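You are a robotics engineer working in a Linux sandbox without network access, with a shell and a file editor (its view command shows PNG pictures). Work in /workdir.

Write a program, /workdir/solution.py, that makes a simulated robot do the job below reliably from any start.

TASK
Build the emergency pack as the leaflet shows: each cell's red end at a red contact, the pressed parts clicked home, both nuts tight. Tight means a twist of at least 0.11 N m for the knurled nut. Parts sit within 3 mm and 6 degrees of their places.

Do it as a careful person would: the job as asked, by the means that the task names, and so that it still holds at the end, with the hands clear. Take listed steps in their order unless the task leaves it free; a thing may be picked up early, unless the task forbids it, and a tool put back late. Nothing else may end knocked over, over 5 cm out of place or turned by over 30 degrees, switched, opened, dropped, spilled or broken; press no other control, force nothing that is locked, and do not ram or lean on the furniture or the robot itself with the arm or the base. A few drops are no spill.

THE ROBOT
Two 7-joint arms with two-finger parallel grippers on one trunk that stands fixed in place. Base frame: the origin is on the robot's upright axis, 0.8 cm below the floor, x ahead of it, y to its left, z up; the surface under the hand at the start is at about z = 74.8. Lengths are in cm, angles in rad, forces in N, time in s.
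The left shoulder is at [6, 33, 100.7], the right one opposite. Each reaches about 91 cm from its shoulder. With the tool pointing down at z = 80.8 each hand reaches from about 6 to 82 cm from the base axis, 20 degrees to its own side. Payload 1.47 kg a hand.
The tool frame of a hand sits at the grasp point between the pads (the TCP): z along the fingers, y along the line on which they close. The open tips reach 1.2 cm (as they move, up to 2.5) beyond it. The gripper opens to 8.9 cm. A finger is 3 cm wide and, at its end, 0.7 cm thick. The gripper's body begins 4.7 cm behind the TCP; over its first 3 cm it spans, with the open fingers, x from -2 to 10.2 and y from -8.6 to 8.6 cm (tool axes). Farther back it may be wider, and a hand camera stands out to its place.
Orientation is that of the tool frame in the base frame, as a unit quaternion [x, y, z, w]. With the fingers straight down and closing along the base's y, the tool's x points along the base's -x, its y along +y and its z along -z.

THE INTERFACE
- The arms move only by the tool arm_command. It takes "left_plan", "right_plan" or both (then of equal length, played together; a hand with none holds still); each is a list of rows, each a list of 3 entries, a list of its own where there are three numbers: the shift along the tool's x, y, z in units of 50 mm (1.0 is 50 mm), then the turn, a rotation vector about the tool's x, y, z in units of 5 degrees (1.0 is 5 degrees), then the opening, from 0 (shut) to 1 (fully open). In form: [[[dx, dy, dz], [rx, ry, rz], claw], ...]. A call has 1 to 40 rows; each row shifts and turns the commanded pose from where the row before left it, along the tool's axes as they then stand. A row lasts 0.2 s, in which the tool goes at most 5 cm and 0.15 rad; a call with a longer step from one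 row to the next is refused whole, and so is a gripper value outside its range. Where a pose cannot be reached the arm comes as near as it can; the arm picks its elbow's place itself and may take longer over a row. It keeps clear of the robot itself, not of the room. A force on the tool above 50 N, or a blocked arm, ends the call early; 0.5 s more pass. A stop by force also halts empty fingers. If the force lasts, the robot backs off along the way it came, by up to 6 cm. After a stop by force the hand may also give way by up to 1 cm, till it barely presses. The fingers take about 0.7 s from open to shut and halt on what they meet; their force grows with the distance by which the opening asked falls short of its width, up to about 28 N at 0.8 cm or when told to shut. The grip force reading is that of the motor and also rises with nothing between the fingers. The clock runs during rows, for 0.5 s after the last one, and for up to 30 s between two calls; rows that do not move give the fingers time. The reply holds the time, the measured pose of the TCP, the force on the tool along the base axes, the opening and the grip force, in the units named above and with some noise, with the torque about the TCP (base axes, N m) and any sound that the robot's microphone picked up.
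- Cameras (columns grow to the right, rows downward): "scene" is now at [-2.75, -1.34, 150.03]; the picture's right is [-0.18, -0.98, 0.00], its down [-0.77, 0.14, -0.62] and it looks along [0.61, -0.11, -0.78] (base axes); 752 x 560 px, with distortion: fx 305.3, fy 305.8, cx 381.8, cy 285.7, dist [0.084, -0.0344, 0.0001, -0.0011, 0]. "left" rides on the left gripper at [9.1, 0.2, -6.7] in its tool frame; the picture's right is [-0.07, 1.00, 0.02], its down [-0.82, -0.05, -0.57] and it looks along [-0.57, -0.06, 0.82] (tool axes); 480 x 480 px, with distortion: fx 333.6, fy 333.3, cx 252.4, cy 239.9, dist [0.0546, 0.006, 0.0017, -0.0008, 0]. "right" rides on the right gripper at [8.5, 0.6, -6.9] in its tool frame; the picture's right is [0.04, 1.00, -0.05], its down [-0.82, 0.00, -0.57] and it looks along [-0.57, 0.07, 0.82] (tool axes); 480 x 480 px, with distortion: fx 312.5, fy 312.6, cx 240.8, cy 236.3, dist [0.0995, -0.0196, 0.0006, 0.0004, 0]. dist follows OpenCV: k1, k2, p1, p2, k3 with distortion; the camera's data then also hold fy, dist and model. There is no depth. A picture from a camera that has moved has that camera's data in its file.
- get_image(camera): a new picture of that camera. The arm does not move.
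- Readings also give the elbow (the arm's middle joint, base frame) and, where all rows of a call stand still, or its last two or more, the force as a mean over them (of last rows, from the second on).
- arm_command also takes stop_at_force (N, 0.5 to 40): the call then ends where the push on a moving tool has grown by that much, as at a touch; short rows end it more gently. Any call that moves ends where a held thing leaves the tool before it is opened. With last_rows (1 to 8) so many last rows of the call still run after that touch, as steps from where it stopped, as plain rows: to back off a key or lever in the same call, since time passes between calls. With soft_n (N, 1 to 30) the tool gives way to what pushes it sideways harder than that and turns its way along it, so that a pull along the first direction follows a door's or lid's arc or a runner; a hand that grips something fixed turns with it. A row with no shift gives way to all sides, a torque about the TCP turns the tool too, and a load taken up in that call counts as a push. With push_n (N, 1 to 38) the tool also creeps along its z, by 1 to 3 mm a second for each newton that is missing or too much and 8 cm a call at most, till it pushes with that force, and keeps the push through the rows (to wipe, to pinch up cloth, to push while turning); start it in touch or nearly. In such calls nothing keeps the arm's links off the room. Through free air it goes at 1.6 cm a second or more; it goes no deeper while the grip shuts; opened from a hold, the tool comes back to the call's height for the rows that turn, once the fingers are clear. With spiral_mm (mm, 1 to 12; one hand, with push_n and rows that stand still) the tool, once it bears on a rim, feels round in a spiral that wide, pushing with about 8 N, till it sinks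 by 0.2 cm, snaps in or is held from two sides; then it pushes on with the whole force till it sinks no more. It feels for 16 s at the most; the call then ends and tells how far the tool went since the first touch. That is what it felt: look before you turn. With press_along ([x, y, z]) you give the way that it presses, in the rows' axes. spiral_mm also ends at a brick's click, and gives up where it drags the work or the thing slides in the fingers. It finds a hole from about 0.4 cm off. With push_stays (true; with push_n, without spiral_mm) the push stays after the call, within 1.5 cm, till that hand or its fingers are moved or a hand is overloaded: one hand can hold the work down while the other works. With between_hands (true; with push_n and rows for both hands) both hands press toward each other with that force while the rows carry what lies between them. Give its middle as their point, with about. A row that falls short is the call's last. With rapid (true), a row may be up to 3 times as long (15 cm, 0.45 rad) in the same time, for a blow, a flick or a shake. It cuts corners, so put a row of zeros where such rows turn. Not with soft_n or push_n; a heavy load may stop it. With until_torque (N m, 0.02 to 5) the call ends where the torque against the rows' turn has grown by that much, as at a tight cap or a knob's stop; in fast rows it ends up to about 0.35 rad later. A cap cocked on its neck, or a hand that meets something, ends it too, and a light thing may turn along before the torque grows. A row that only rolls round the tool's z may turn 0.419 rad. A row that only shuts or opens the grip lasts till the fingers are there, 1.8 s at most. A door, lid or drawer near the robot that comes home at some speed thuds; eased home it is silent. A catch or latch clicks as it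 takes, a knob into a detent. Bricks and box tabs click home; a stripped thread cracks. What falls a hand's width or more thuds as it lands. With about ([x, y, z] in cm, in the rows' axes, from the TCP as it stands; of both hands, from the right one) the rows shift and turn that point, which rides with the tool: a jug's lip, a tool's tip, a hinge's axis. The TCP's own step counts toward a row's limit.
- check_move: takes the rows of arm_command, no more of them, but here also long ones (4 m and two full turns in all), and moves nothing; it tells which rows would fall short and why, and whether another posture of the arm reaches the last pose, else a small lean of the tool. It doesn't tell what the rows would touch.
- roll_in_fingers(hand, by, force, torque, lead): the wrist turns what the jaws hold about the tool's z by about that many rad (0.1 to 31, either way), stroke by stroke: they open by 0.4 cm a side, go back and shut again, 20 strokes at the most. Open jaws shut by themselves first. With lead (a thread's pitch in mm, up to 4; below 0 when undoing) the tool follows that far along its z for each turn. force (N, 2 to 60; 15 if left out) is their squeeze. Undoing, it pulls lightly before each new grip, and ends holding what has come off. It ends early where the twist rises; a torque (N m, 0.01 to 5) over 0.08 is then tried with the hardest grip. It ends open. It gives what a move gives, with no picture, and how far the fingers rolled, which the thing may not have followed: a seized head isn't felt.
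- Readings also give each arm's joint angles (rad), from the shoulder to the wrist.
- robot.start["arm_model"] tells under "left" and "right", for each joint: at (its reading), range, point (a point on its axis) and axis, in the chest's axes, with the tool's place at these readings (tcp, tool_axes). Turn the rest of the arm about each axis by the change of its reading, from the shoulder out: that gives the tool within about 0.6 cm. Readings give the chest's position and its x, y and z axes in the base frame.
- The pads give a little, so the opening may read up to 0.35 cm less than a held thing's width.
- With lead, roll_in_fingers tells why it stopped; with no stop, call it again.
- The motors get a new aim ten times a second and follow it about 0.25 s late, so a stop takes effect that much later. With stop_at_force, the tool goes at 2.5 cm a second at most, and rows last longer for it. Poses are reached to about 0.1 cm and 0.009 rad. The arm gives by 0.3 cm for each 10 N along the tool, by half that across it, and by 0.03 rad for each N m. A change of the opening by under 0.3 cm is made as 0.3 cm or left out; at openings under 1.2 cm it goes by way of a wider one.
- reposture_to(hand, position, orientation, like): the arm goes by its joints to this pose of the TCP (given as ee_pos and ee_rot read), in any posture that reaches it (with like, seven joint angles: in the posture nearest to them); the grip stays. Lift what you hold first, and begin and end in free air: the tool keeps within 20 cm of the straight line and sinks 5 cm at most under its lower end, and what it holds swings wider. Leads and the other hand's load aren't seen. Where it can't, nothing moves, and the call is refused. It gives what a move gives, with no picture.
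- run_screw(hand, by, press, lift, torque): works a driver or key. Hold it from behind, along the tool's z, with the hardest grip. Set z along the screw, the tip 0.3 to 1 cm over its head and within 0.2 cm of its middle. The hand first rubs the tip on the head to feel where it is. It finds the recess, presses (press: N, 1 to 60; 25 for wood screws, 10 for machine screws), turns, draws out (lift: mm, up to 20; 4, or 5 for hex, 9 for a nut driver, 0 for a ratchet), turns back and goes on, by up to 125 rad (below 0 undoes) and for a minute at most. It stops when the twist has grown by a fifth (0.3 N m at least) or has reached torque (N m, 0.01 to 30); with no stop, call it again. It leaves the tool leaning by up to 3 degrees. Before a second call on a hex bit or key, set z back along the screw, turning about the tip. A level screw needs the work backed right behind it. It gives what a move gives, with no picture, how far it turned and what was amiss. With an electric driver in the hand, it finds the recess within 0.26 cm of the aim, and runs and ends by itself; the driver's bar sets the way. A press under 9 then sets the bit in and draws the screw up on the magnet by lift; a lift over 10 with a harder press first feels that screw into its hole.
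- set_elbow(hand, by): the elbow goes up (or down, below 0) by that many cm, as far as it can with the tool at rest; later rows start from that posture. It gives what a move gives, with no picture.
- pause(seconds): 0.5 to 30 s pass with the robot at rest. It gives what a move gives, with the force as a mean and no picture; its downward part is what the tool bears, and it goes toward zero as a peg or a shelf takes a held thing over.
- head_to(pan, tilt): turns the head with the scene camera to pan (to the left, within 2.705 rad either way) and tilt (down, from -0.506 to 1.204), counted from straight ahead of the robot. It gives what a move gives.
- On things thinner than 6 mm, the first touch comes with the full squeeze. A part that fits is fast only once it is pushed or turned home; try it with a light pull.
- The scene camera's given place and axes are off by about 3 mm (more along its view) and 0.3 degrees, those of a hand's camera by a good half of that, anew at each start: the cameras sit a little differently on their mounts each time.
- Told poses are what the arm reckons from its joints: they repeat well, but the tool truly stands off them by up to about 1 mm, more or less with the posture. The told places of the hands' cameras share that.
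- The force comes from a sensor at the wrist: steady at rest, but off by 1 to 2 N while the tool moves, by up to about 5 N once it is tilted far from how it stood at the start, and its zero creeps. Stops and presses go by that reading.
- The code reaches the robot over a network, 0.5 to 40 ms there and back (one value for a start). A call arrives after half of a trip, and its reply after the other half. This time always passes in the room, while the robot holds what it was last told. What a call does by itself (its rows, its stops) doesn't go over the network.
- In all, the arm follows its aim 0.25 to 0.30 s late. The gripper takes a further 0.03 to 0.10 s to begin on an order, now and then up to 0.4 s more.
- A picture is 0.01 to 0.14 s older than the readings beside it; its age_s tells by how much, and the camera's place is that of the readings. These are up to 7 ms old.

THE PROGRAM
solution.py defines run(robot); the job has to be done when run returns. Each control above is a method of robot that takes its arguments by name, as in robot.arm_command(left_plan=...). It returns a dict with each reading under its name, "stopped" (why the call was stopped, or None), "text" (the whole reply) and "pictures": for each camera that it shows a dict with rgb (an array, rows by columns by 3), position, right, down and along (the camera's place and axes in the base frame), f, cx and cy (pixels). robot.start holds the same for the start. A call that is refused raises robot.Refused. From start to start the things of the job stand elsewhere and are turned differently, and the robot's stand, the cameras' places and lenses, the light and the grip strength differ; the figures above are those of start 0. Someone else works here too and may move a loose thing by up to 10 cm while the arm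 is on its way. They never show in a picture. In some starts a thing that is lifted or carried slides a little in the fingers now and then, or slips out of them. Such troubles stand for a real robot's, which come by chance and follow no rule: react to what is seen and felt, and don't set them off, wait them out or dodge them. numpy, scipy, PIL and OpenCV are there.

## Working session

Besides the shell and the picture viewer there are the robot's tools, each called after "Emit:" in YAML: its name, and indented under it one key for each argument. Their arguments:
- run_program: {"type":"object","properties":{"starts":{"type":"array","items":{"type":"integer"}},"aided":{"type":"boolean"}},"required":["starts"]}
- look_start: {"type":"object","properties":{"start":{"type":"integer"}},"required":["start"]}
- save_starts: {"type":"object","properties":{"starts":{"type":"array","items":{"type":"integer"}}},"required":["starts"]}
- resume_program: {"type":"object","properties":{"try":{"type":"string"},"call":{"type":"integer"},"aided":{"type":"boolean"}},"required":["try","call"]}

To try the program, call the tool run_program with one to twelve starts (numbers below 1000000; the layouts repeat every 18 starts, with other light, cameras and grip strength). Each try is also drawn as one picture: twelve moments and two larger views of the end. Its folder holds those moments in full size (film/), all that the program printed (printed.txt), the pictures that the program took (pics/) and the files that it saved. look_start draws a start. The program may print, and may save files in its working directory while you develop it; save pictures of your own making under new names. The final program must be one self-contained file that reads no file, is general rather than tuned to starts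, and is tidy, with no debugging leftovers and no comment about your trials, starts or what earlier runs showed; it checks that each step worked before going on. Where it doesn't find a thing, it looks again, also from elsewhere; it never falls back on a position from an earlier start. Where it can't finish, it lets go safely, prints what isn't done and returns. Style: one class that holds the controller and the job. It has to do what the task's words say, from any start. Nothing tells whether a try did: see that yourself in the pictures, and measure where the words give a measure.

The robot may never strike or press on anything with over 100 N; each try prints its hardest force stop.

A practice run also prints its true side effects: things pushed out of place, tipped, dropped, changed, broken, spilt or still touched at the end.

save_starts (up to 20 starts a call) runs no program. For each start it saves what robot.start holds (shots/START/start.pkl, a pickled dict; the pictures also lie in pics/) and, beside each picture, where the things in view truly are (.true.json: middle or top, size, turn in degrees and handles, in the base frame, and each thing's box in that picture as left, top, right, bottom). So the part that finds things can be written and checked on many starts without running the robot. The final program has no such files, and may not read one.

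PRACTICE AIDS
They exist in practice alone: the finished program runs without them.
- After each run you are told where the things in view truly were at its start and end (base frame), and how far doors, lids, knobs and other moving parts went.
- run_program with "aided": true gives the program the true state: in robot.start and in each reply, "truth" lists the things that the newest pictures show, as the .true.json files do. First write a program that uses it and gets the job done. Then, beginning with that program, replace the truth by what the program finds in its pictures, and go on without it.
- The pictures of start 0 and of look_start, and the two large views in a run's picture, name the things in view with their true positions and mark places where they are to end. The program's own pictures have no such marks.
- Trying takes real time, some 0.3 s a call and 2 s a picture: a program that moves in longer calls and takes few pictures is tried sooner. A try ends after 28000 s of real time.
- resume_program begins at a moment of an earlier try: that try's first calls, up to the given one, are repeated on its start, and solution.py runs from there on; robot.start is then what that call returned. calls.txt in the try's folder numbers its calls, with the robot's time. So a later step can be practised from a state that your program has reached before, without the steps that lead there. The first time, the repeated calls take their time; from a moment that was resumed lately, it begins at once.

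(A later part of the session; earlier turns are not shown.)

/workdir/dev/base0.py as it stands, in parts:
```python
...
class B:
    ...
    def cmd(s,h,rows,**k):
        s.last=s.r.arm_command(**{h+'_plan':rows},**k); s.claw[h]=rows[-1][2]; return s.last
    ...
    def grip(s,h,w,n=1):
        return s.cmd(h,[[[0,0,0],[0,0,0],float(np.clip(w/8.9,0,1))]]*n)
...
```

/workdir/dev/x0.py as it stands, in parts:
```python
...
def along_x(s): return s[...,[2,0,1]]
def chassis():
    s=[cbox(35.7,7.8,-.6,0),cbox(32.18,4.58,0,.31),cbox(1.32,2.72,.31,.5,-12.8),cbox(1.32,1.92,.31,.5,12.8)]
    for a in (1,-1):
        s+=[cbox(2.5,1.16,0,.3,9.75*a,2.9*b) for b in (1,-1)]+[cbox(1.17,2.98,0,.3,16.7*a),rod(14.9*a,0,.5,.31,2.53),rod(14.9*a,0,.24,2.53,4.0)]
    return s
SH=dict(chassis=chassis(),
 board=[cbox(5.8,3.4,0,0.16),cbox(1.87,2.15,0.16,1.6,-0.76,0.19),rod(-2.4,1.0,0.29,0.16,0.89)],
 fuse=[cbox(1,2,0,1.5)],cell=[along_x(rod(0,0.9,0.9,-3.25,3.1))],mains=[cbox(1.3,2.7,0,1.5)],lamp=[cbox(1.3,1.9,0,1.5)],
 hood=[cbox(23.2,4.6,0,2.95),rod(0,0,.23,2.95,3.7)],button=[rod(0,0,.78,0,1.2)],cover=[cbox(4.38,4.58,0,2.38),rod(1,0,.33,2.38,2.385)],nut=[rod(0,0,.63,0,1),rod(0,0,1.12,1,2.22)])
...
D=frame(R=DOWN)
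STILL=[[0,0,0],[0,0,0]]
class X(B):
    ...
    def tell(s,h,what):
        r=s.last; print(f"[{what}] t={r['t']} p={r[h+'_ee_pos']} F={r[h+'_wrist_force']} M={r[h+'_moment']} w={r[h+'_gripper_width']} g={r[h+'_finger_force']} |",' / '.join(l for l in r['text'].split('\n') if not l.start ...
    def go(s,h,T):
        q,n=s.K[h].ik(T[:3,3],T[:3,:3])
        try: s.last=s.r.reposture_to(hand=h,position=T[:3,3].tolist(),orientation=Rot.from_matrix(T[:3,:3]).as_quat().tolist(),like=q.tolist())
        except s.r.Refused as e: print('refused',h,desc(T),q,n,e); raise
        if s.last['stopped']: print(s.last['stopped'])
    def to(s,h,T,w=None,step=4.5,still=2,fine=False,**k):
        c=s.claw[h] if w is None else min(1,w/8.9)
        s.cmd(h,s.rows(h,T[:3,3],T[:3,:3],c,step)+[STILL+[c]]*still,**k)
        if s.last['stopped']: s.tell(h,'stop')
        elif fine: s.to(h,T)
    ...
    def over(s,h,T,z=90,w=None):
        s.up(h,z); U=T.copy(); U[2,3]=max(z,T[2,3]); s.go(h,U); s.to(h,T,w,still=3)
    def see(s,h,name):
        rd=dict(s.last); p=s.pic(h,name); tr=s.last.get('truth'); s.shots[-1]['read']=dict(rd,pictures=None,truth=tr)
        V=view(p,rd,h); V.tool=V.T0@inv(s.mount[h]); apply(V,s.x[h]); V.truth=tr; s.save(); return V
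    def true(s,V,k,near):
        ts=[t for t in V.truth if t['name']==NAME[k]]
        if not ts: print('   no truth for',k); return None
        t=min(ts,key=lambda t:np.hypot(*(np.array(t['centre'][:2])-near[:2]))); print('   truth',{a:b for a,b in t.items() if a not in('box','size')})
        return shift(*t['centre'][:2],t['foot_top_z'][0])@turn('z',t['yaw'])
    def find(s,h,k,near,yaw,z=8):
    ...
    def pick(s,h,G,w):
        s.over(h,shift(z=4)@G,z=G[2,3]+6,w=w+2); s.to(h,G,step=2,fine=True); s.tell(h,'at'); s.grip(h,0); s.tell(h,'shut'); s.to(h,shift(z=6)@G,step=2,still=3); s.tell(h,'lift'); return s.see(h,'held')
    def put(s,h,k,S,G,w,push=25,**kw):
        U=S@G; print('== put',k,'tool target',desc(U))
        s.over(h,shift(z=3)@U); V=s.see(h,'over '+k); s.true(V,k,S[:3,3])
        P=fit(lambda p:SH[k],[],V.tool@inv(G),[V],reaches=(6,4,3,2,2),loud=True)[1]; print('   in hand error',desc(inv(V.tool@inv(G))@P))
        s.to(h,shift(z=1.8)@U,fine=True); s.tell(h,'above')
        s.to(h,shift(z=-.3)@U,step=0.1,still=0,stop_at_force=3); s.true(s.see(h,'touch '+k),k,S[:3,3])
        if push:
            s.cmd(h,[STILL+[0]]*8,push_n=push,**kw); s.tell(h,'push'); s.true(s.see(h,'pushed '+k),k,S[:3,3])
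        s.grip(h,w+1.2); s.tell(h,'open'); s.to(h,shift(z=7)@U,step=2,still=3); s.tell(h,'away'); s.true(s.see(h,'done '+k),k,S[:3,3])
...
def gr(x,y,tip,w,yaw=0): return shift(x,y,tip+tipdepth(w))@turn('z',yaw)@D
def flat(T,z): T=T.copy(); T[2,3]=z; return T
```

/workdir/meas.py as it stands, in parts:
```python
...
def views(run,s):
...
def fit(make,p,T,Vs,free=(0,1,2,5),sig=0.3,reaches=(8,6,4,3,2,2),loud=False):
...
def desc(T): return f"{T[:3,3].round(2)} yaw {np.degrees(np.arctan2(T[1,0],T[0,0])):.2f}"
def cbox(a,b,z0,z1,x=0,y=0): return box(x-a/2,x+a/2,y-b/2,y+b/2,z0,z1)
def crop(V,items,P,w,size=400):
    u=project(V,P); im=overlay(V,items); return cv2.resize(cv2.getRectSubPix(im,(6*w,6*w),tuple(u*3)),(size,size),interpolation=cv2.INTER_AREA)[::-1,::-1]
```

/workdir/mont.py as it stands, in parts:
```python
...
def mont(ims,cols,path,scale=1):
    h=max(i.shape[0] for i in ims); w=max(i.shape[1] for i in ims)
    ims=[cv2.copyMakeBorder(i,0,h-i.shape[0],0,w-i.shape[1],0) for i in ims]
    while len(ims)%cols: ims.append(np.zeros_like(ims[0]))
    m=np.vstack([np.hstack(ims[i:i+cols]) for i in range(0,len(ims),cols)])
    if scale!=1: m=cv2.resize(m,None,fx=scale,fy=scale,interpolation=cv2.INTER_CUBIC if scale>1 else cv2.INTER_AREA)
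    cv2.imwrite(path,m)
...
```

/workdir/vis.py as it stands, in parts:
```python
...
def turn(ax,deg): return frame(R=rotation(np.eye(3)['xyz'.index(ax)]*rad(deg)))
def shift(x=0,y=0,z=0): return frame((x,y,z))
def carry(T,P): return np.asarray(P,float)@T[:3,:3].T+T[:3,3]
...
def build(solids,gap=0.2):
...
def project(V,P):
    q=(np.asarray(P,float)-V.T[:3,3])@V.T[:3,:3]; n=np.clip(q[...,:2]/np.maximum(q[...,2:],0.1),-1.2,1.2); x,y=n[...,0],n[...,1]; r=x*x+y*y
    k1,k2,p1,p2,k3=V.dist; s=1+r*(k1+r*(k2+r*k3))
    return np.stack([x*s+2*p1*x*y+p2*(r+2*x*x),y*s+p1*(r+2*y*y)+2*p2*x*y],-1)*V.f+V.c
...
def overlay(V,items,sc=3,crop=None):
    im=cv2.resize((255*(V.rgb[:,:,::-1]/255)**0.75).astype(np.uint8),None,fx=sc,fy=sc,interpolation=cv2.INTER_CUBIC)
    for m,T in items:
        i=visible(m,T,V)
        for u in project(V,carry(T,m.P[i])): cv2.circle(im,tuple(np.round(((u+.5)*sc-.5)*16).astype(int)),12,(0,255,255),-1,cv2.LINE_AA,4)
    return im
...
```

View /workdir/v/a.png

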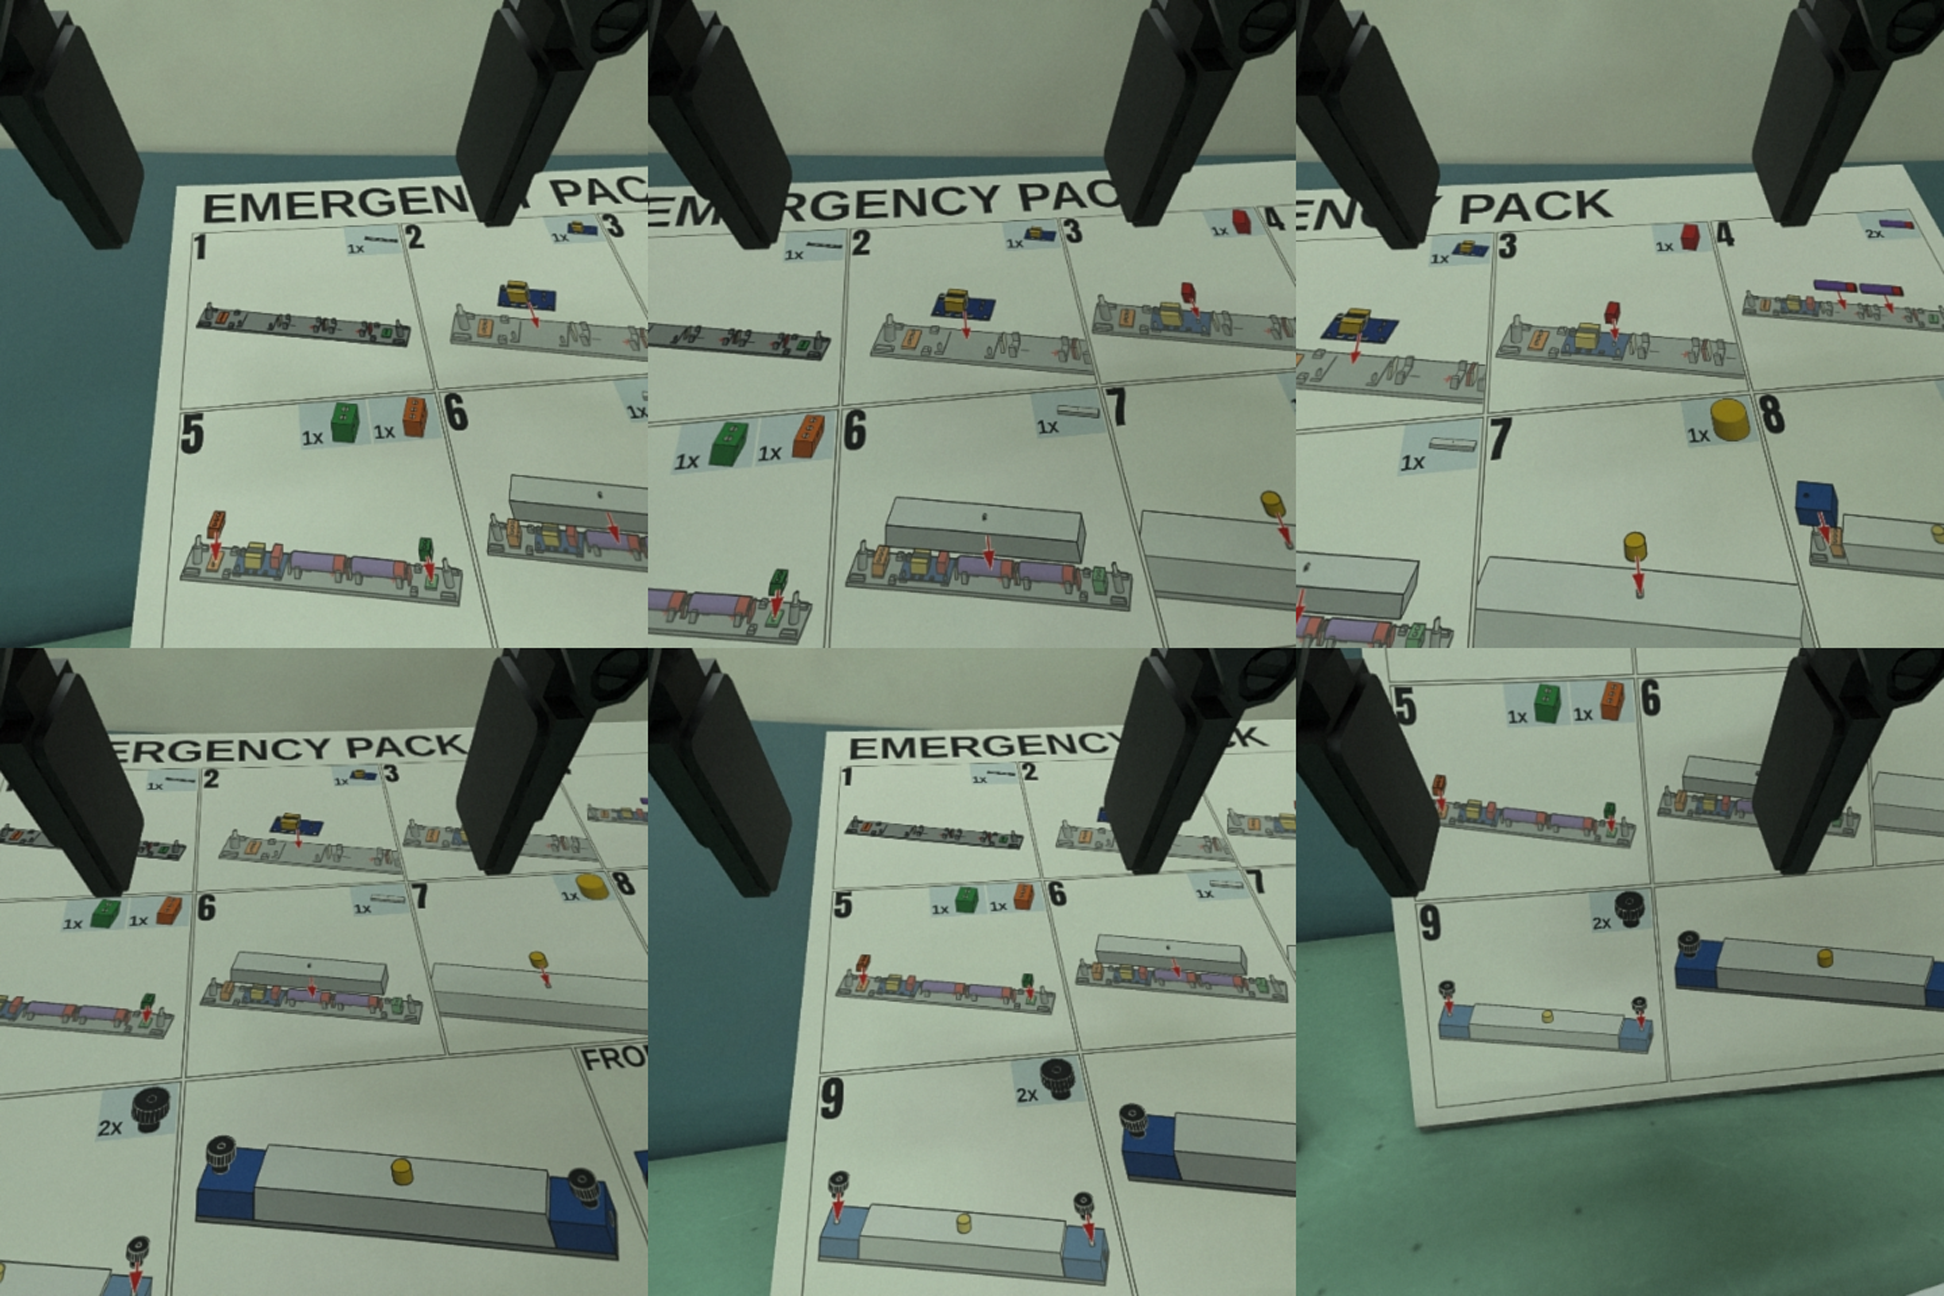

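```bash
cd /workdir
cat > g1.py <<'E'
from meas import *
np.set_printoptions(suppress=True,linewidth=150)
Vs=[V for V in views('008',5) if V.name.startswith('ch')]
N=dict(jx=35.7,jy=7.8,jz=0,px=32.2,py=4.6,pz=.4,hx=12.8,hw=1.3,h1=2.7,h2=1.9,hz=.6,sx=9.75,sl=2.5,sy=2.9,sw=1.2,sz=.4,ex=16.7,el=3,tx=14.9,tr=.5,tz=2.65,r2=.24,z2=4.1,
 ra=-9.8,rb=-5,rw=.8,rl=3.4,rz=.8,c1=-3.68,c2=3.05,c3=3.35,c4=10.15,cw=.22,cl=1.4,cz=2.2,k1=-2.72,k2=2,k3=4.38,k4=9.12,kw=.58,ky=1.07,kt=.3,kz=1.85,ks=.8,gz=1.3,gy=-1.2)
def make(p):
    n=NS(**dict(zip(N,p)))
    s=[cbox(n.jx,n.jy,-.6,n.jz),cbox(n.px,n.py,n.jz,n.pz),cbox(n.hw,n.h1,n.pz,n.hz,-n.hx),cbox(n.hw,n.h2,n.pz,n.hz,n.hx)]
    for a in (1,-1):
        s+=[cbox(n.sl,n.sw,n.jz,n.sz,n.sx*a,n.sy*b) for b in (1,-1)]+[cbox(n.sw,n.el,n.jz,n.sz,n.ex*a),rod(n.tx*a,0,n.tr,n.pz,n.tz),rod(n.tx*a,0,n.r2,n.tz,n.z2)]
    s+=[cbox(n.rw,n.rl,n.pz,n.rz,x) for x in (n.ra,n.rb)]+[cbox(n.cw,n.cl,n.pz,n.cz,x) for x in (n.c1,n.c2,n.c3,n.c4)]+[rod(x,n.gy,.2,n.rz,n.gz) for x in (n.ra,n.rb)]
    for x in (n.k1,n.k2,n.k3,n.k4): s+=[cbox(n.kw,n.kt,n.pz,n.kz,x,n.ky*b) for b in (1,-1)]+[cbox(n.kw,2*n.ky-n.kt,n.pz,n.ks,x)]
    return s
t=[t for t in Vs[0].truth if t['name']=='pack chassis'][0]; print(t)
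T=shift(62.2,-4.4,t['foot_top_z'][0])@turn('z',-95)
p0=list(N.values())
T=fit(lambda p:make(p0),[],T,Vs,free=(0,1,5))[1]
p,T=fit(make,p0,T,Vs,free=(0,1,5),reaches=(4,3,3,2,2,2),loud=True); print(desc(T),{k:round(float(v),2) for k,v in zip(N,p)})
m=build(make(p))
def plain(V,P,w,size=480):
    u=project(V,P); im=overlay(V,[]); return cv2.resize(cv2.getRectSubPix(im,(6*w,6*w),tuple(u*3)),(size,size),interpolation=cv2.INTER_CUBIC)[::-1,::-1]
L=[(4,-4.5),(6,-4.5),(12,3.2),(14,3.2)]
mont([crop(Vs[i],[(m,T)],carry(T,(x,0,1)),55,480) for i,x in L]+[plain(Vs[i],carry(T,(x,0,1)),55) for i,x in L],4,'v/a.png')
E
python3 g1.py
```

```text
{'name': 'pack chassis', 'centre': [62.2, -4.4, 77.3], 'size': [32.2, 4.6, 4.0], 'yaw': -95.0, 'tilt': 0, 'foot_top_z': [75.3, 79.3]}
[(0.36, 0.66), (0.28, 0.79), (0.44, 0.43), (0.25, 0.79), (0.3, 0.75), (0.24, 0.85), (0.29, 0.78), (0.27, 0.82), (0.28, 0.8), (0.27, 0.78), (0.28, 0.81), (0.36, 0.53), (0.45, 0.45), (0.42, 0.46), (0.38, 0.49), (0.29, 0.69)]
[62.15 -4.39 75.3 ] yaw -95.25 {'jx': 35.71, 'jy': 7.87, 'jz': 0.03, 'px': 32.19, 'py': 4.57, 'pz': 0.48, 'hx': 12.81, 'hw': 1.34, 'h1': 2.72, 'h2': 1.95, 'hz': 0.59, 'sx': 9.76, 'sl': 2.49, 'sy': 2.89, 'sw': 1.18, 'sz': 0.45, 'ex': 16.69, 'el': 2.97, 'tx': 14.91, 'tr': 0.49, 'tz': 2.65, 'r2': 0.23, 'z2': 4.09, 'ra': -9.81, 'rb': -5.02, 'rw': 0.78, 'rl': 3.36, 'rz': 0.78, 'c1': -3.71, 'c2': 3.03, 'c3': 3.35, 'c4': 10.18, 'cw': 0.21, 'cl': 1.39, 'cz': 2.19, 'k1': -2.78, 'k2': 1.99, 'k3': 4.38, 'k4': 9.17, 'kw': 0.58, 'ky': 1.08, 'kt': 0.28, 'kz': 1.82, 'ks': 0.86, 'gz': 1.28, 'gy': -1.19}
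```

View /workdir/v/a.png

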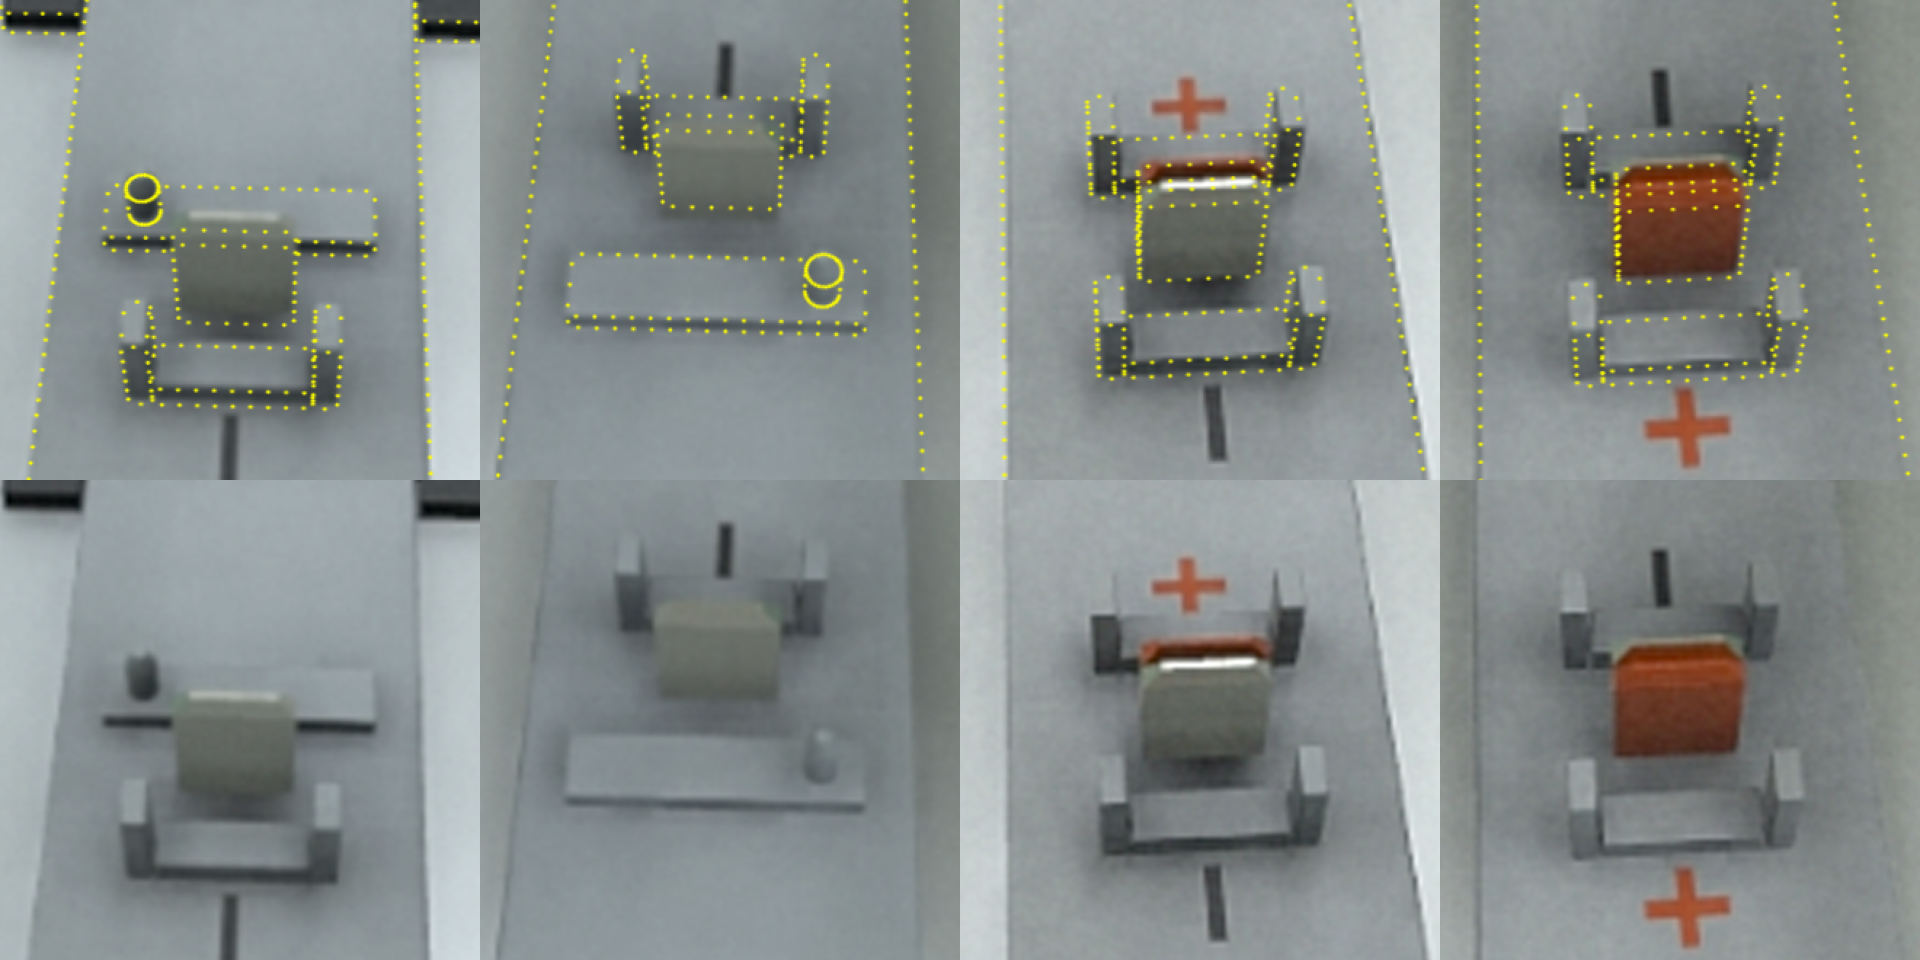

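```bash
cd /workdir
cat > g2.py <<'E'
from meas import *
Vs=views('005',1)
NAME=dict(board='charger board',fuse='plug-in fuse',cell='battery cell',mains='mains terminal',lamp='lamp terminal',hood='long hood',button='test button',cover='end cover',nut='knurled nut')
ims=[]
for V in Vs[6:]:
    k=[k for k in NAME if V.name.startswith(k)][0]
    t=min([t for t in V.truth if t['name']==NAME[k]],key=lambda t:np.linalg.norm(project(V,t['centre'])-240))
    if k=='fuse': print(t,np.degrees(np.arctan2(*(V.T[:3,3]-t['centre'])[1::-1])))
    w=int(max(t['size'])*25+20); u=project(V,t['centre'])
    ims.append(cv2.resize(cv2.getRectSubPix((255*(V.rgb[:,:,::-1]/255)**.75).astype(np.uint8),(w,w),tuple(u)),(260,260),interpolation=cv2.INTER_CUBIC)[::-1,::-1])
mont(ims,6,'v/a.png')
E
python3 g2.py
```

```text
{'name': 'plug-in fuse', 'centre': [65.9, 28.1, 73.9], 'size': [1.0, 2.0, 1.5], 'yaw': -124.0, 'tilt': 90, 'foot_top_z': [73.4, 74.4]} 143.03882532548573
{'name': 'plug-in fuse', 'centre': [65.9, 28.1, 73.9], 'size': [1.0, 2.0, 1.5], 'yaw': -124.0, 'tilt': 90, 'foot_top_z': [73.4, 74.4]} 177.21331851501844
{'name': 'plug-in fuse', 'centre': [65.9, 28.1, 73.9], 'size': [1.0, 2.0, 1.5], 'yaw': -124.0, 'tilt': 90, 'foot_top_z': [73.4, 74.4]} -112.89797355486355
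```

View /workdir/v/a.png

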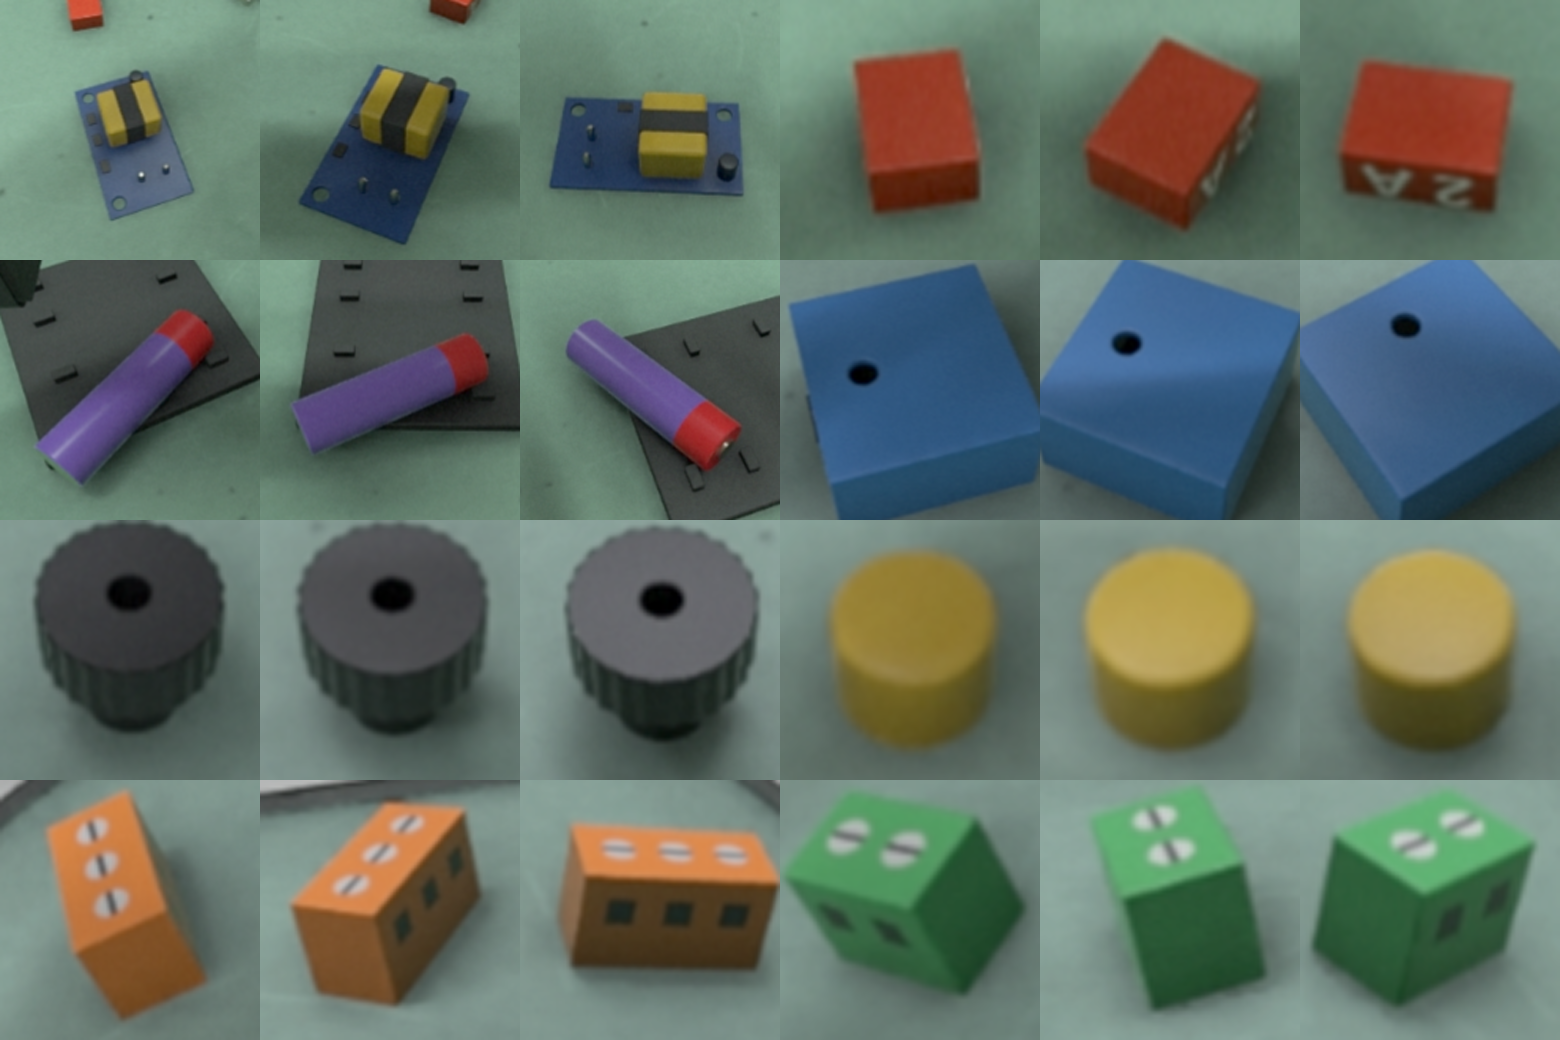

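```bash
cd /workdir && cat > g3.py <<'E'
from meas import *
N=dict(tx=-.76,ty=.19,ta=1.87,tb=2.15,tz=1.62,x1=1.8,y1=-.1,x2=1.8,y2=.9,pr=.1,pz=.8,bz=.16,cz=.9,hr=.24)
def make(p):
    n=NS(**dict(zip(N,p)))
    return [cbox(5.8,3.4,0,n.bz),cbox(n.ta,n.tb,n.bz,n.tz,n.tx,n.ty),rod(-2.4,1,.3,n.bz,n.cz),rod(n.x1,n.y1,n.pr,n.bz,n.pz,n=8),rod(n.x2,n.y2,n.pr,n.bz,n.pz,n=8),rod(2.4,-1.2,n.hr,n.bz,n.bz+.004),rod(-2.4,-1.2,n.hr,n.bz,n.bz+.004)]
A=views('009',7); B=views('008',5); ims=[]
for Vs,T in (([A[i] for i in (8,9,10,14,15,16,17)],shift(60.4,5.5,76.25)@turn('z',-88)),(B[8:13],None)):
    if T is None:
        t=[t for V in Vs for t in V.truth if t['name']=='charger board'][0]; T=shift(*t['centre'][:2],t['foot_top_z'][0])@turn('z',t['yaw'])
    p0=list(N.values()); T=fit(lambda p:make(p0),[],T,Vs)[1]
    p,T=fit(make,p0,T,Vs,reaches=(4,3,3,2,2,2),loud=True); print(desc(T),{k:round(float(v),2) for k,v in zip(N,p)})
    ims+=[crop(V,[(build(make(p)),T)],carry(T,(.5,0,.5)),75,400) for V in Vs[1:5]]
mont(ims,4,'v/a.png')
E
python3 g3.py
```

```text
[(0.3, 0.62), (0.26, 0.79), (0.23, 0.89), (0.23, 0.85), (0.2, 0.87), (0.45, 0.35), (0.45, 0.29)]
[60.37  5.46 76.47] yaw -87.76 {'tx': -0.75, 'ty': 0.19, 'ta': 1.88, 'tb': 2.17, 'tz': 1.45, 'x1': 1.8, 'y1': -0.09, 'x2': 1.8, 'y2': 0.89, 'pr': 0.07, 'pz': 0.61, 'bz': -0.0, 'cz': 0.69, 'hr': 0.27}
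[(0.29, 0.66), (0.31, 0.63), (0.27, 0.73), (0.27, 0.69), (0.3, 0.76)]
[45.99 24.73 74.71] yaw 143.69 {'tx': -0.76, 'ty': 0.19, 'ta': 1.84, 'tb': 2.14, 'tz': 1.61, 'x1': 1.77, 'y1': -0.12, 'x2': 1.8, 'y2': 0.87, 'pr': 0.1, 'pz': 0.76, 'bz': 0.13, 'cz': 0.86, 'hr': 0.26}
```

View /workdir/v/a.png

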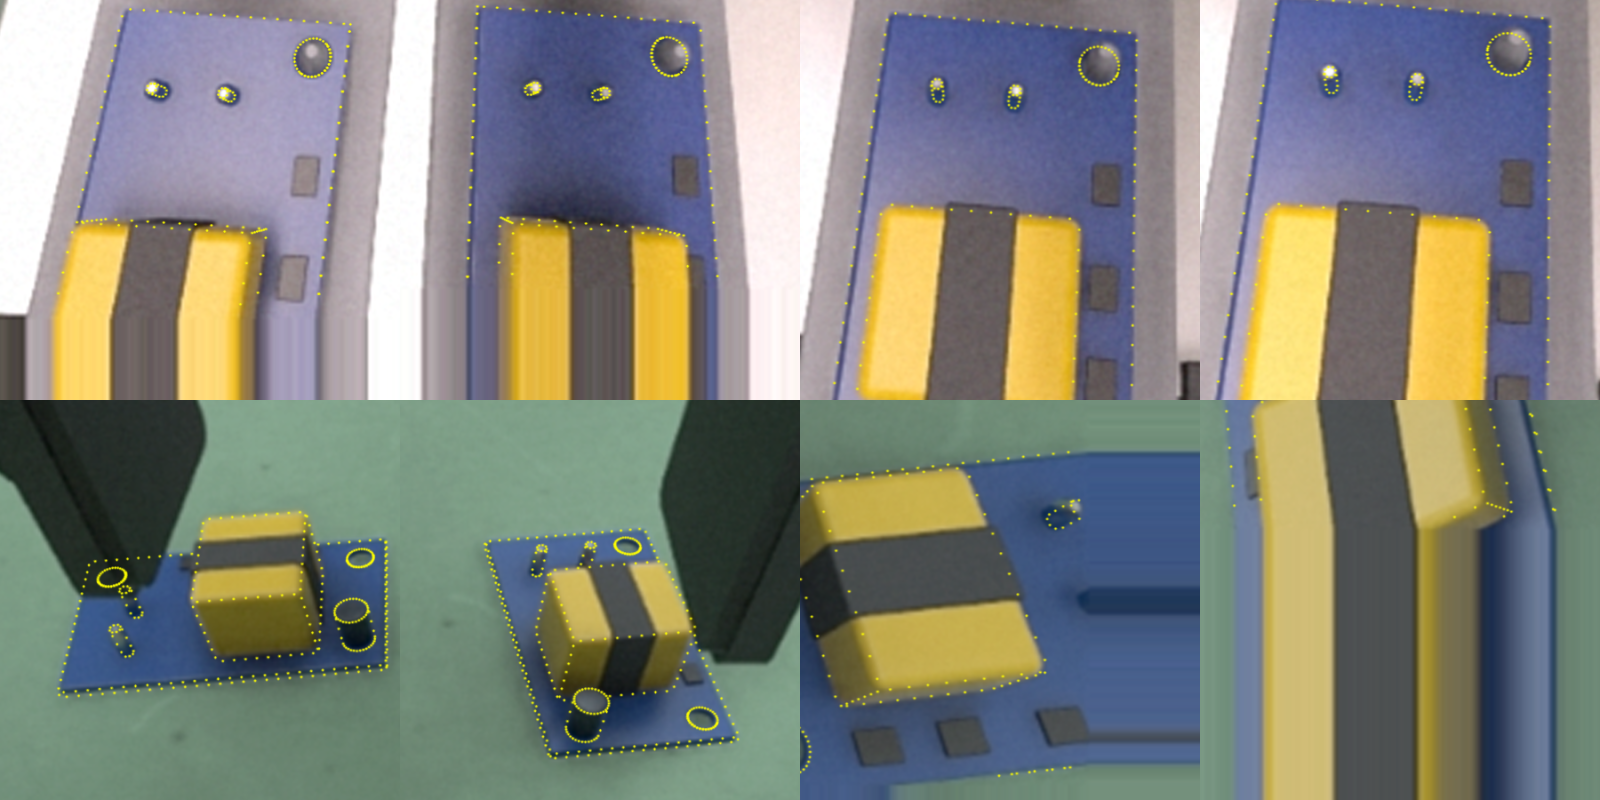

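```bash
cd /workdir && python3 - <<'E'
s=open('dev/x0.py').read()
a=s.index('def chassis()'); b=s.index('SH=dict')
s=s[:a]+'''def chassis():
    s=[cbox(35.7,7.85,-.6,0),cbox(32.2,4.6,0,.4),cbox(1.3,2.7,.4,.55,-12.8),cbox(1.3,1.9,.4,.55,12.8)]
    for a in (1,-1):
        s+=[cbox(2.5,1.2,0,.4,9.75*a,2.9*b) for b in (1,-1)]+[cbox(1.2,3,0,.4,16.7*a),rod(14.9*a,0,.5,.4,2.6),rod(14.9*a,0,.24,2.6,4.0)]
    s+=[cbox(.8,3.4,.4,.8,x) for x in (-9.8,-5)]+[cbox(.2,1.4,.4,2.4,x) for x in (-3.8,3,3.4,10.2)]
    for x in (-2.8,2,4.4,9.2): s+=[cbox(.6,.3,.4,1.8,x,1.08*b) for b in (1,-1)]+[cbox(.6,1.86,.4,.8,x)]
    return s
'''+s[b:]
a=s.index('    def put('); b=s.index('    C0=')
s=s[:a]+'''    def dz(s,h,d,**k): return s.cmd(h,[[[0,0,d/5],[0,0,0],s.claw[h]]]+[STILL+[s.claw[h]]]*2,**k)
    def ramp(s,h,top,step=.15):
        for i in range(20):
            r=s.dz(h,step); s.tell(h,'ramp')
            if 'heard' in r['text'] or r[h+'_wrist_force'][2]>top: break
    def put(s,h,k,S,G,w,push=30,off=(0,0),hi=1.8,leave=True):
        U=S@G; print('== put',k,'tool target',desc(U))
        s.over(h,shift(z=hi+1.2)@U); V=s.see(h,'over '+k); s.true(V,k,S[:3,3])
        P=fit(lambda p:SH[k],[],V.tool@inv(G),[V],reaches=(6,4,3,2,2),loud=True)[1]; print('   in hand error',desc(inv(V.tool@inv(G))@P))
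        for o in ([off] if any(off) else [])+[(0,0)]:
            U=S@shift(*o)@G; s.to(h,shift(z=hi)@U,fine=True); s.tell(h,f'above {o}')
            s.to(h,shift(z=-.3)@U,step=0.1,still=0,stop_at_force=3); print('   rel',desc(inv(S)@s.T(h)@inv(G))); s.true(s.see(h,'touch '+k),k,S[:3,3])
        if push: s.ramp(h,push); print('   rel',desc(inv(S)@s.T(h)@inv(G))); s.true(s.see(h,'pushed '+k),k,S[:3,3])
        if leave: s.leave(h,k,w,S)
    def leave(s,h,k,w,S):
        s.grip(h,w+1.0); s.tell(h,'open'); s.to(h,shift(z=7)@s.T(h),step=2,still=3); s.tell(h,'away'); s.true(s.see(h,'done '+k),k,S[:3,3])
'''+s[b:]
open('dev/x0.py','w').write(s)
E
cat > dev/e7.py <<'E'
def run(robot):
    b=X(robot); R,L='right','left'; Z=74.83
    PR=shift(50,-30,100)@turn('z',120)@D; PL=shift(50,38,100)@turn('z',-90)@D
    b.go(R,shift(50,-30,100)@turn('z',-60)@D); b.go(L,shift(50,38,100)@turn('z',60)@D)
    C=flat(b.find(R,'chassis',(60.4,5),92),Z+.6); CR=C
    P=flat(b.find(R,'board',(73.2,-29.6),213),Z); G=gr(-.4,.19,.45,2.15,180)
    b.pick(R,P@G,2.15); b.put(R,'board',C@shift(-7.4,0,.8),G,2.15,push=36,off=(.15,0),hi=1)
    Vs=[]
    for dy in (-3,3):
        b.over(R,shift(42.2,-31,84)@turn('z',118)@D@shift(0,dy,0),w=8.9); Vs.append(b.see(R,'fuse'))
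    b.true(Vs[0],'fuse',np.zeros(2))
    P=fit(lambda p:SH['fuse'],[],shift(42.2,-31,Z+.5)@turn('z',-62)@turn('y',90)@shift(z=-.75),Vs,loud=True)[1]; print(P); P=flat(P,Z+.5)
    F=P@turn('y',-90)@shift(z=-.5)
    T=F@shift(.2,0,.62)@turn('y',10)@turn('z',180)@D@shift(1.5,0,-2.5)
    b.pick(R,T,2); G=inv(P)@T
    S=shift(55,-27,Z)@turn('z',180)
    S=shift(55,-27,Z)@turn('y',18)@shift(-.5,0,0)
    U=S@G; print('set down',U)
    b.over(R,shift(z=2)@U); b.true(b.see(R,'flip'),'fuse',np.zeros(2)); b.to(R,shift(z=-.3)@U,step=.1,still=0,stop_at_force=2); b.true(b.see(R,'flip'),'fuse',np.zeros(2))
    b.leave(R,'fuse',2,S)
    P=flat(b.find(R,'fuse',(54.5,-27),180),Z)
    if P[0,0]<0: P=P@turn('z',180)
    G=gr(0.045,0,.6,2,180)
    Bd=flat(b.find(R,'board',(60.4,5.5),92),Z+1.4)
    b.pick(R,P@G,2); b.put(R,'fuse',Bd@shift(1.8,.4,.16),G,2,off=(0,.15),hi=1.2)
    P=flat(b.find(R,'mains',(73.6,-17.8),179),Z); G=gr(0,0,.5,2.7,180)
    b.pick(R,P@G,2.7); b.put(R,'mains',C@shift(-12.8,0,.55),G,2.7,off=(.15,0),hi=1.2)
    b.over(R,PR)
    C=flat(b.find(L,'chassis',(60.6,-4),-88),Z+.6)
    P=flat(b.find(L,'cell',(53.2,20.6),46),Z); G=gr(0,0,.3,1.8,0)
    b.pick(L,P@G,1.8); b.put(L,'cell',C@shift(-.4,0,.8),G,1.8,push=35,hi=2)
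    P=flat(b.find(L,'cell',(68.5,32.9),92),Z+.5); G=gr(0,0,.3,1.8,0)
    b.pick(L,P@G,1.8); b.put(L,'cell',C@shift(6.8,0,.8),G,1.8,push=35,hi=2,off=(-.12,0))
    P=flat(b.find(L,'lamp',(43.1,16.9),117),Z); G=gr(0,0,.5,1.9,0)
    b.pick(L,P@G,1.9); b.put(L,'lamp',C@shift(12.8,0,.55),G,1.9,off=(0,.1),hi=1.2)
    P=flat(b.find(L,'hood',(70.4,9),-87,z=12),Z)@turn('z',180); G=gr(0,0,.8,4.6,0)
    b.pick(L,P@G,4.6); b.put(L,'hood',C@shift(0,0,.4),G,4.6,hi=2.6,off=(0,.2))
    P=flat(b.find(L,'cover',(56.3,33.6),129),Z); G=gr(0,0,.8,4.6,180)
    b.pick(L,P@G,4.6); b.put(L,'cover',C@turn('z',180)@shift(13.9,0,.4),G,4.6,hi=3)
    b.over(L,PL)
    H=flat(b.find(R,'hood',(60.6,-2),92,z=12),Z+1)
    P=flat(b.find(R,'button',(43.9,-15.5),92),Z); P=shift(*P[:3,3])@turn('z',92); G=gr(0,0,.3,1.6,0)
    b.pick(R,P@G,1.6); b.put(R,'button',shift(*H[:3,3])@turn('z',92)@shift(0,0,2.9),G,1.6,off=(.15,0),hi=1.3)
    P=flat(b.find(R,'cover',(62.8,-36.3),62),Z); G=gr(0,0,.8,4.6,180)
    b.pick(R,P@G,4.6); b.put(R,'cover',CR@shift(13.9,0,.4),G,4.6,hi=3,off=(.2,0))
    P=flat(b.find(R,'nut',(71.4,-9.6),92),Z); P=shift(*P[:3,3])@turn('z',-88); G=gr(0,0,.9,2.25,180)
    b.pick(R,P@G,2.25); b.put(R,'nut',CR@shift(14.9,0,2.8),G,2.25,hi=2,off=(.2,0),push=0,leave=False)
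E
cat dev/x0.py dev/e7.py > solution.py; python3 -c "import solution"
```

```text
(no output)
```

Emit:
run_program:
  starts: [7]
  aided: true

```text
start 7: the program crashed; ended at 349 s after 280 calls; force stops 0; side effects: ep lamp is still touched; picture: runs/010_start7/film.png
truly, at the start (base frame, cm): end cover middle [56.3, 33.6, 76.0], turned -51.0 degrees; end cover middle [62.8, -36.3, 76.0], turned -118.0 degrees; charger board middle [73.2, -29.6, 75.6], turned 33.0 degrees; plug-in fuse middle [42.2, -31.0, 75.3], turned -62.0 degrees; battery cell middle [53.2, 20.6, 75.7], turned 46.0 degrees; battery cell middle [68.5, 32.9, 76.2], turned 92.0 degrees; mains terminal middle [73.6, -17.8, 75.6], turned -1.0 degrees; lamp terminal middle [43.1, 16.9, 75.6], turned 117.0 degrees; long hood middle [70.4, 9.0, 76.7], turned 93.0 degrees; test button middle [43.9, -15.5, 75.4], turned 167.0 degrees; knurled nut middle [69.5, 24.2, 75.9], turned -125.0 degrees; knurled nut middle [71.4, -9.6, 75.9], turned 55.0 degrees; pack chassis middle [60.6, -2.0, 77.4], turned -88.0 degrees
truly, at the end (base frame, cm): end cover middle [56.3, 33.6, 76.0], turned -51.0 degrees; end cover middle [62.8, -36.3, 76.0], turned -118.0 degrees; charger board middle [60.3, 5.3, 77.0], turned -88.0 degrees; plug-in fuse middle [60.8, 3.6, 77.1], turned 92.0 degrees; battery cell middle [60.0, 21.5, 75.7], turned 29.0 degrees; battery cell middle [61.0, -8.8, 77.2], turned -88.0 degrees; mains terminal middle [60.1, 10.8, 77.1], turned -87.0 degrees; lamp terminal middle [43.1, 16.8, 87.7], turned 117.0 degrees; long hood middle [70.4, 9.0, 76.7], turned 93.0 degrees; test button middle [43.9, -15.5, 75.4], turned 167.0 degrees; knurled nut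 middle [71.4, -9.6, 75.9], turned 55.0 degrees; pack chassis middle [60.7, -2.1, 77.4], turned -88.0 degrees
truth {'name': 'battery cell', 'centre': [61.0, -8.9, 77.2], 'yaw': -88.0, 'tilt': 1, 'foot_top_z': [76.3, 78.1]}
[open] t=328.3 p=[60.93, -8.84, 79.07] F=[0.1, 0.5, 0.4] M=[-0.09, 0.02, 0.0] w=2.75 g=0.1 | 
[away] t=330.2 p=[60.87, -8.84, 85.55] F=[0.1, 0.6, 0.2] M=[-0.1, 0.01, 0.0] w=2.75 g=0.0 | 
   truth {'name': 'battery cell', 'centre': [61.0, -8.8, 77.2], 'yaw': -88.0, 'tilt': 1, 'foot_top_z': [76.3, 78.1]}
   truth {'name': 'lamp terminal', 'centre': [43.1, 16.9, 75.6], 'yaw': 117.0, 'tilt': 0, 'foot_top_z': [74.8, 76.3]}
[(0.23, 0.86), (0.26, 0.93)]
   fit lamp [43.01 16.95 74.7 ] yaw 116.82
[at] t=345.3 p=[43.0, 16.97, 77.82] F=[0.0, 0.4, 0.4] M=[-0.07, -0.01, 0.0] w=3.93 g=0.0 | 
[shut] t=346.4 p=[43.0, 16.97, 77.82] F=[0.0, 0.3, 0.4] M=[-0.06, -0.01, 0.0] w=1.89 g=27.9 | 
[lift] t=348.3 p=[43.04, 16.97, 83.82] F=[0.1, 0.5, 0.1] M=[-0.08, 0.02, 0.0] w=1.89 g=27.8 | 
== put lamp tool target [ 61.12 -14.78  78.98] yaw 92.35
refused left [ 61.12 -14.78  90.  ] yaw 92.35 [ 7.14204125e-01  1.02939544e+00  0.00000000e+00  6.84534354e-01
 -1.95711097e-05  1.40901726e+00  2.32595927e+00] 1.8148209509163058 it found no way there; nothing moved
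Traceback (most recent call last):
  File "solution.py", line 115, in run
    b.pick(L,P@G,1.9); b.put(L,'lamp',C@shift(12.8,0,.55),G,1.9,off=(0,.1),hi=1.2)
                       ~~~~~^^^^^^^^^^^^^^^^^^^^^^^^^^^^^^^^^^^^^^^^^^^^^^^^^^^^^^
  File "solution.py", line 69, in put
    s.over(h,shift(z=hi+1.2)@U); V=s.see(h,'over '+k); s.true(V,k,S[:3,3])
    ~~~~~~^^^^^^^^^^^^^^^^^^^^^
  File "solution.py", line 42, in over
    s.up(h,z); U=T.copy(); U[2,3]=max(z,T[2,3]); s.go(h,U); s.to(h,T,w,still=3)
                                                 ~~~~^^^^^
  File "solution.py", line 31, in go
    try: s.last=s.r.reposture_to(hand=h,position=T[:3,3].tolist(),orientation=Rot.from_matrix(T[:3,:3]).as_quat().tolist(),like=q.tolist())
                ~~~~~~~~~~~~~~~~^^^^^^^^^^^^^^^^^^^^^^^^^^^^^^^^^^^^^^^^^^^^^^^^^^^^^^^^^^^^^^^^^^^^^^^^^^^^^^^^^^^^^^^^^^^^^^^^^^^^^^^^^^^
Refused: it found no way there; nothing moved
```

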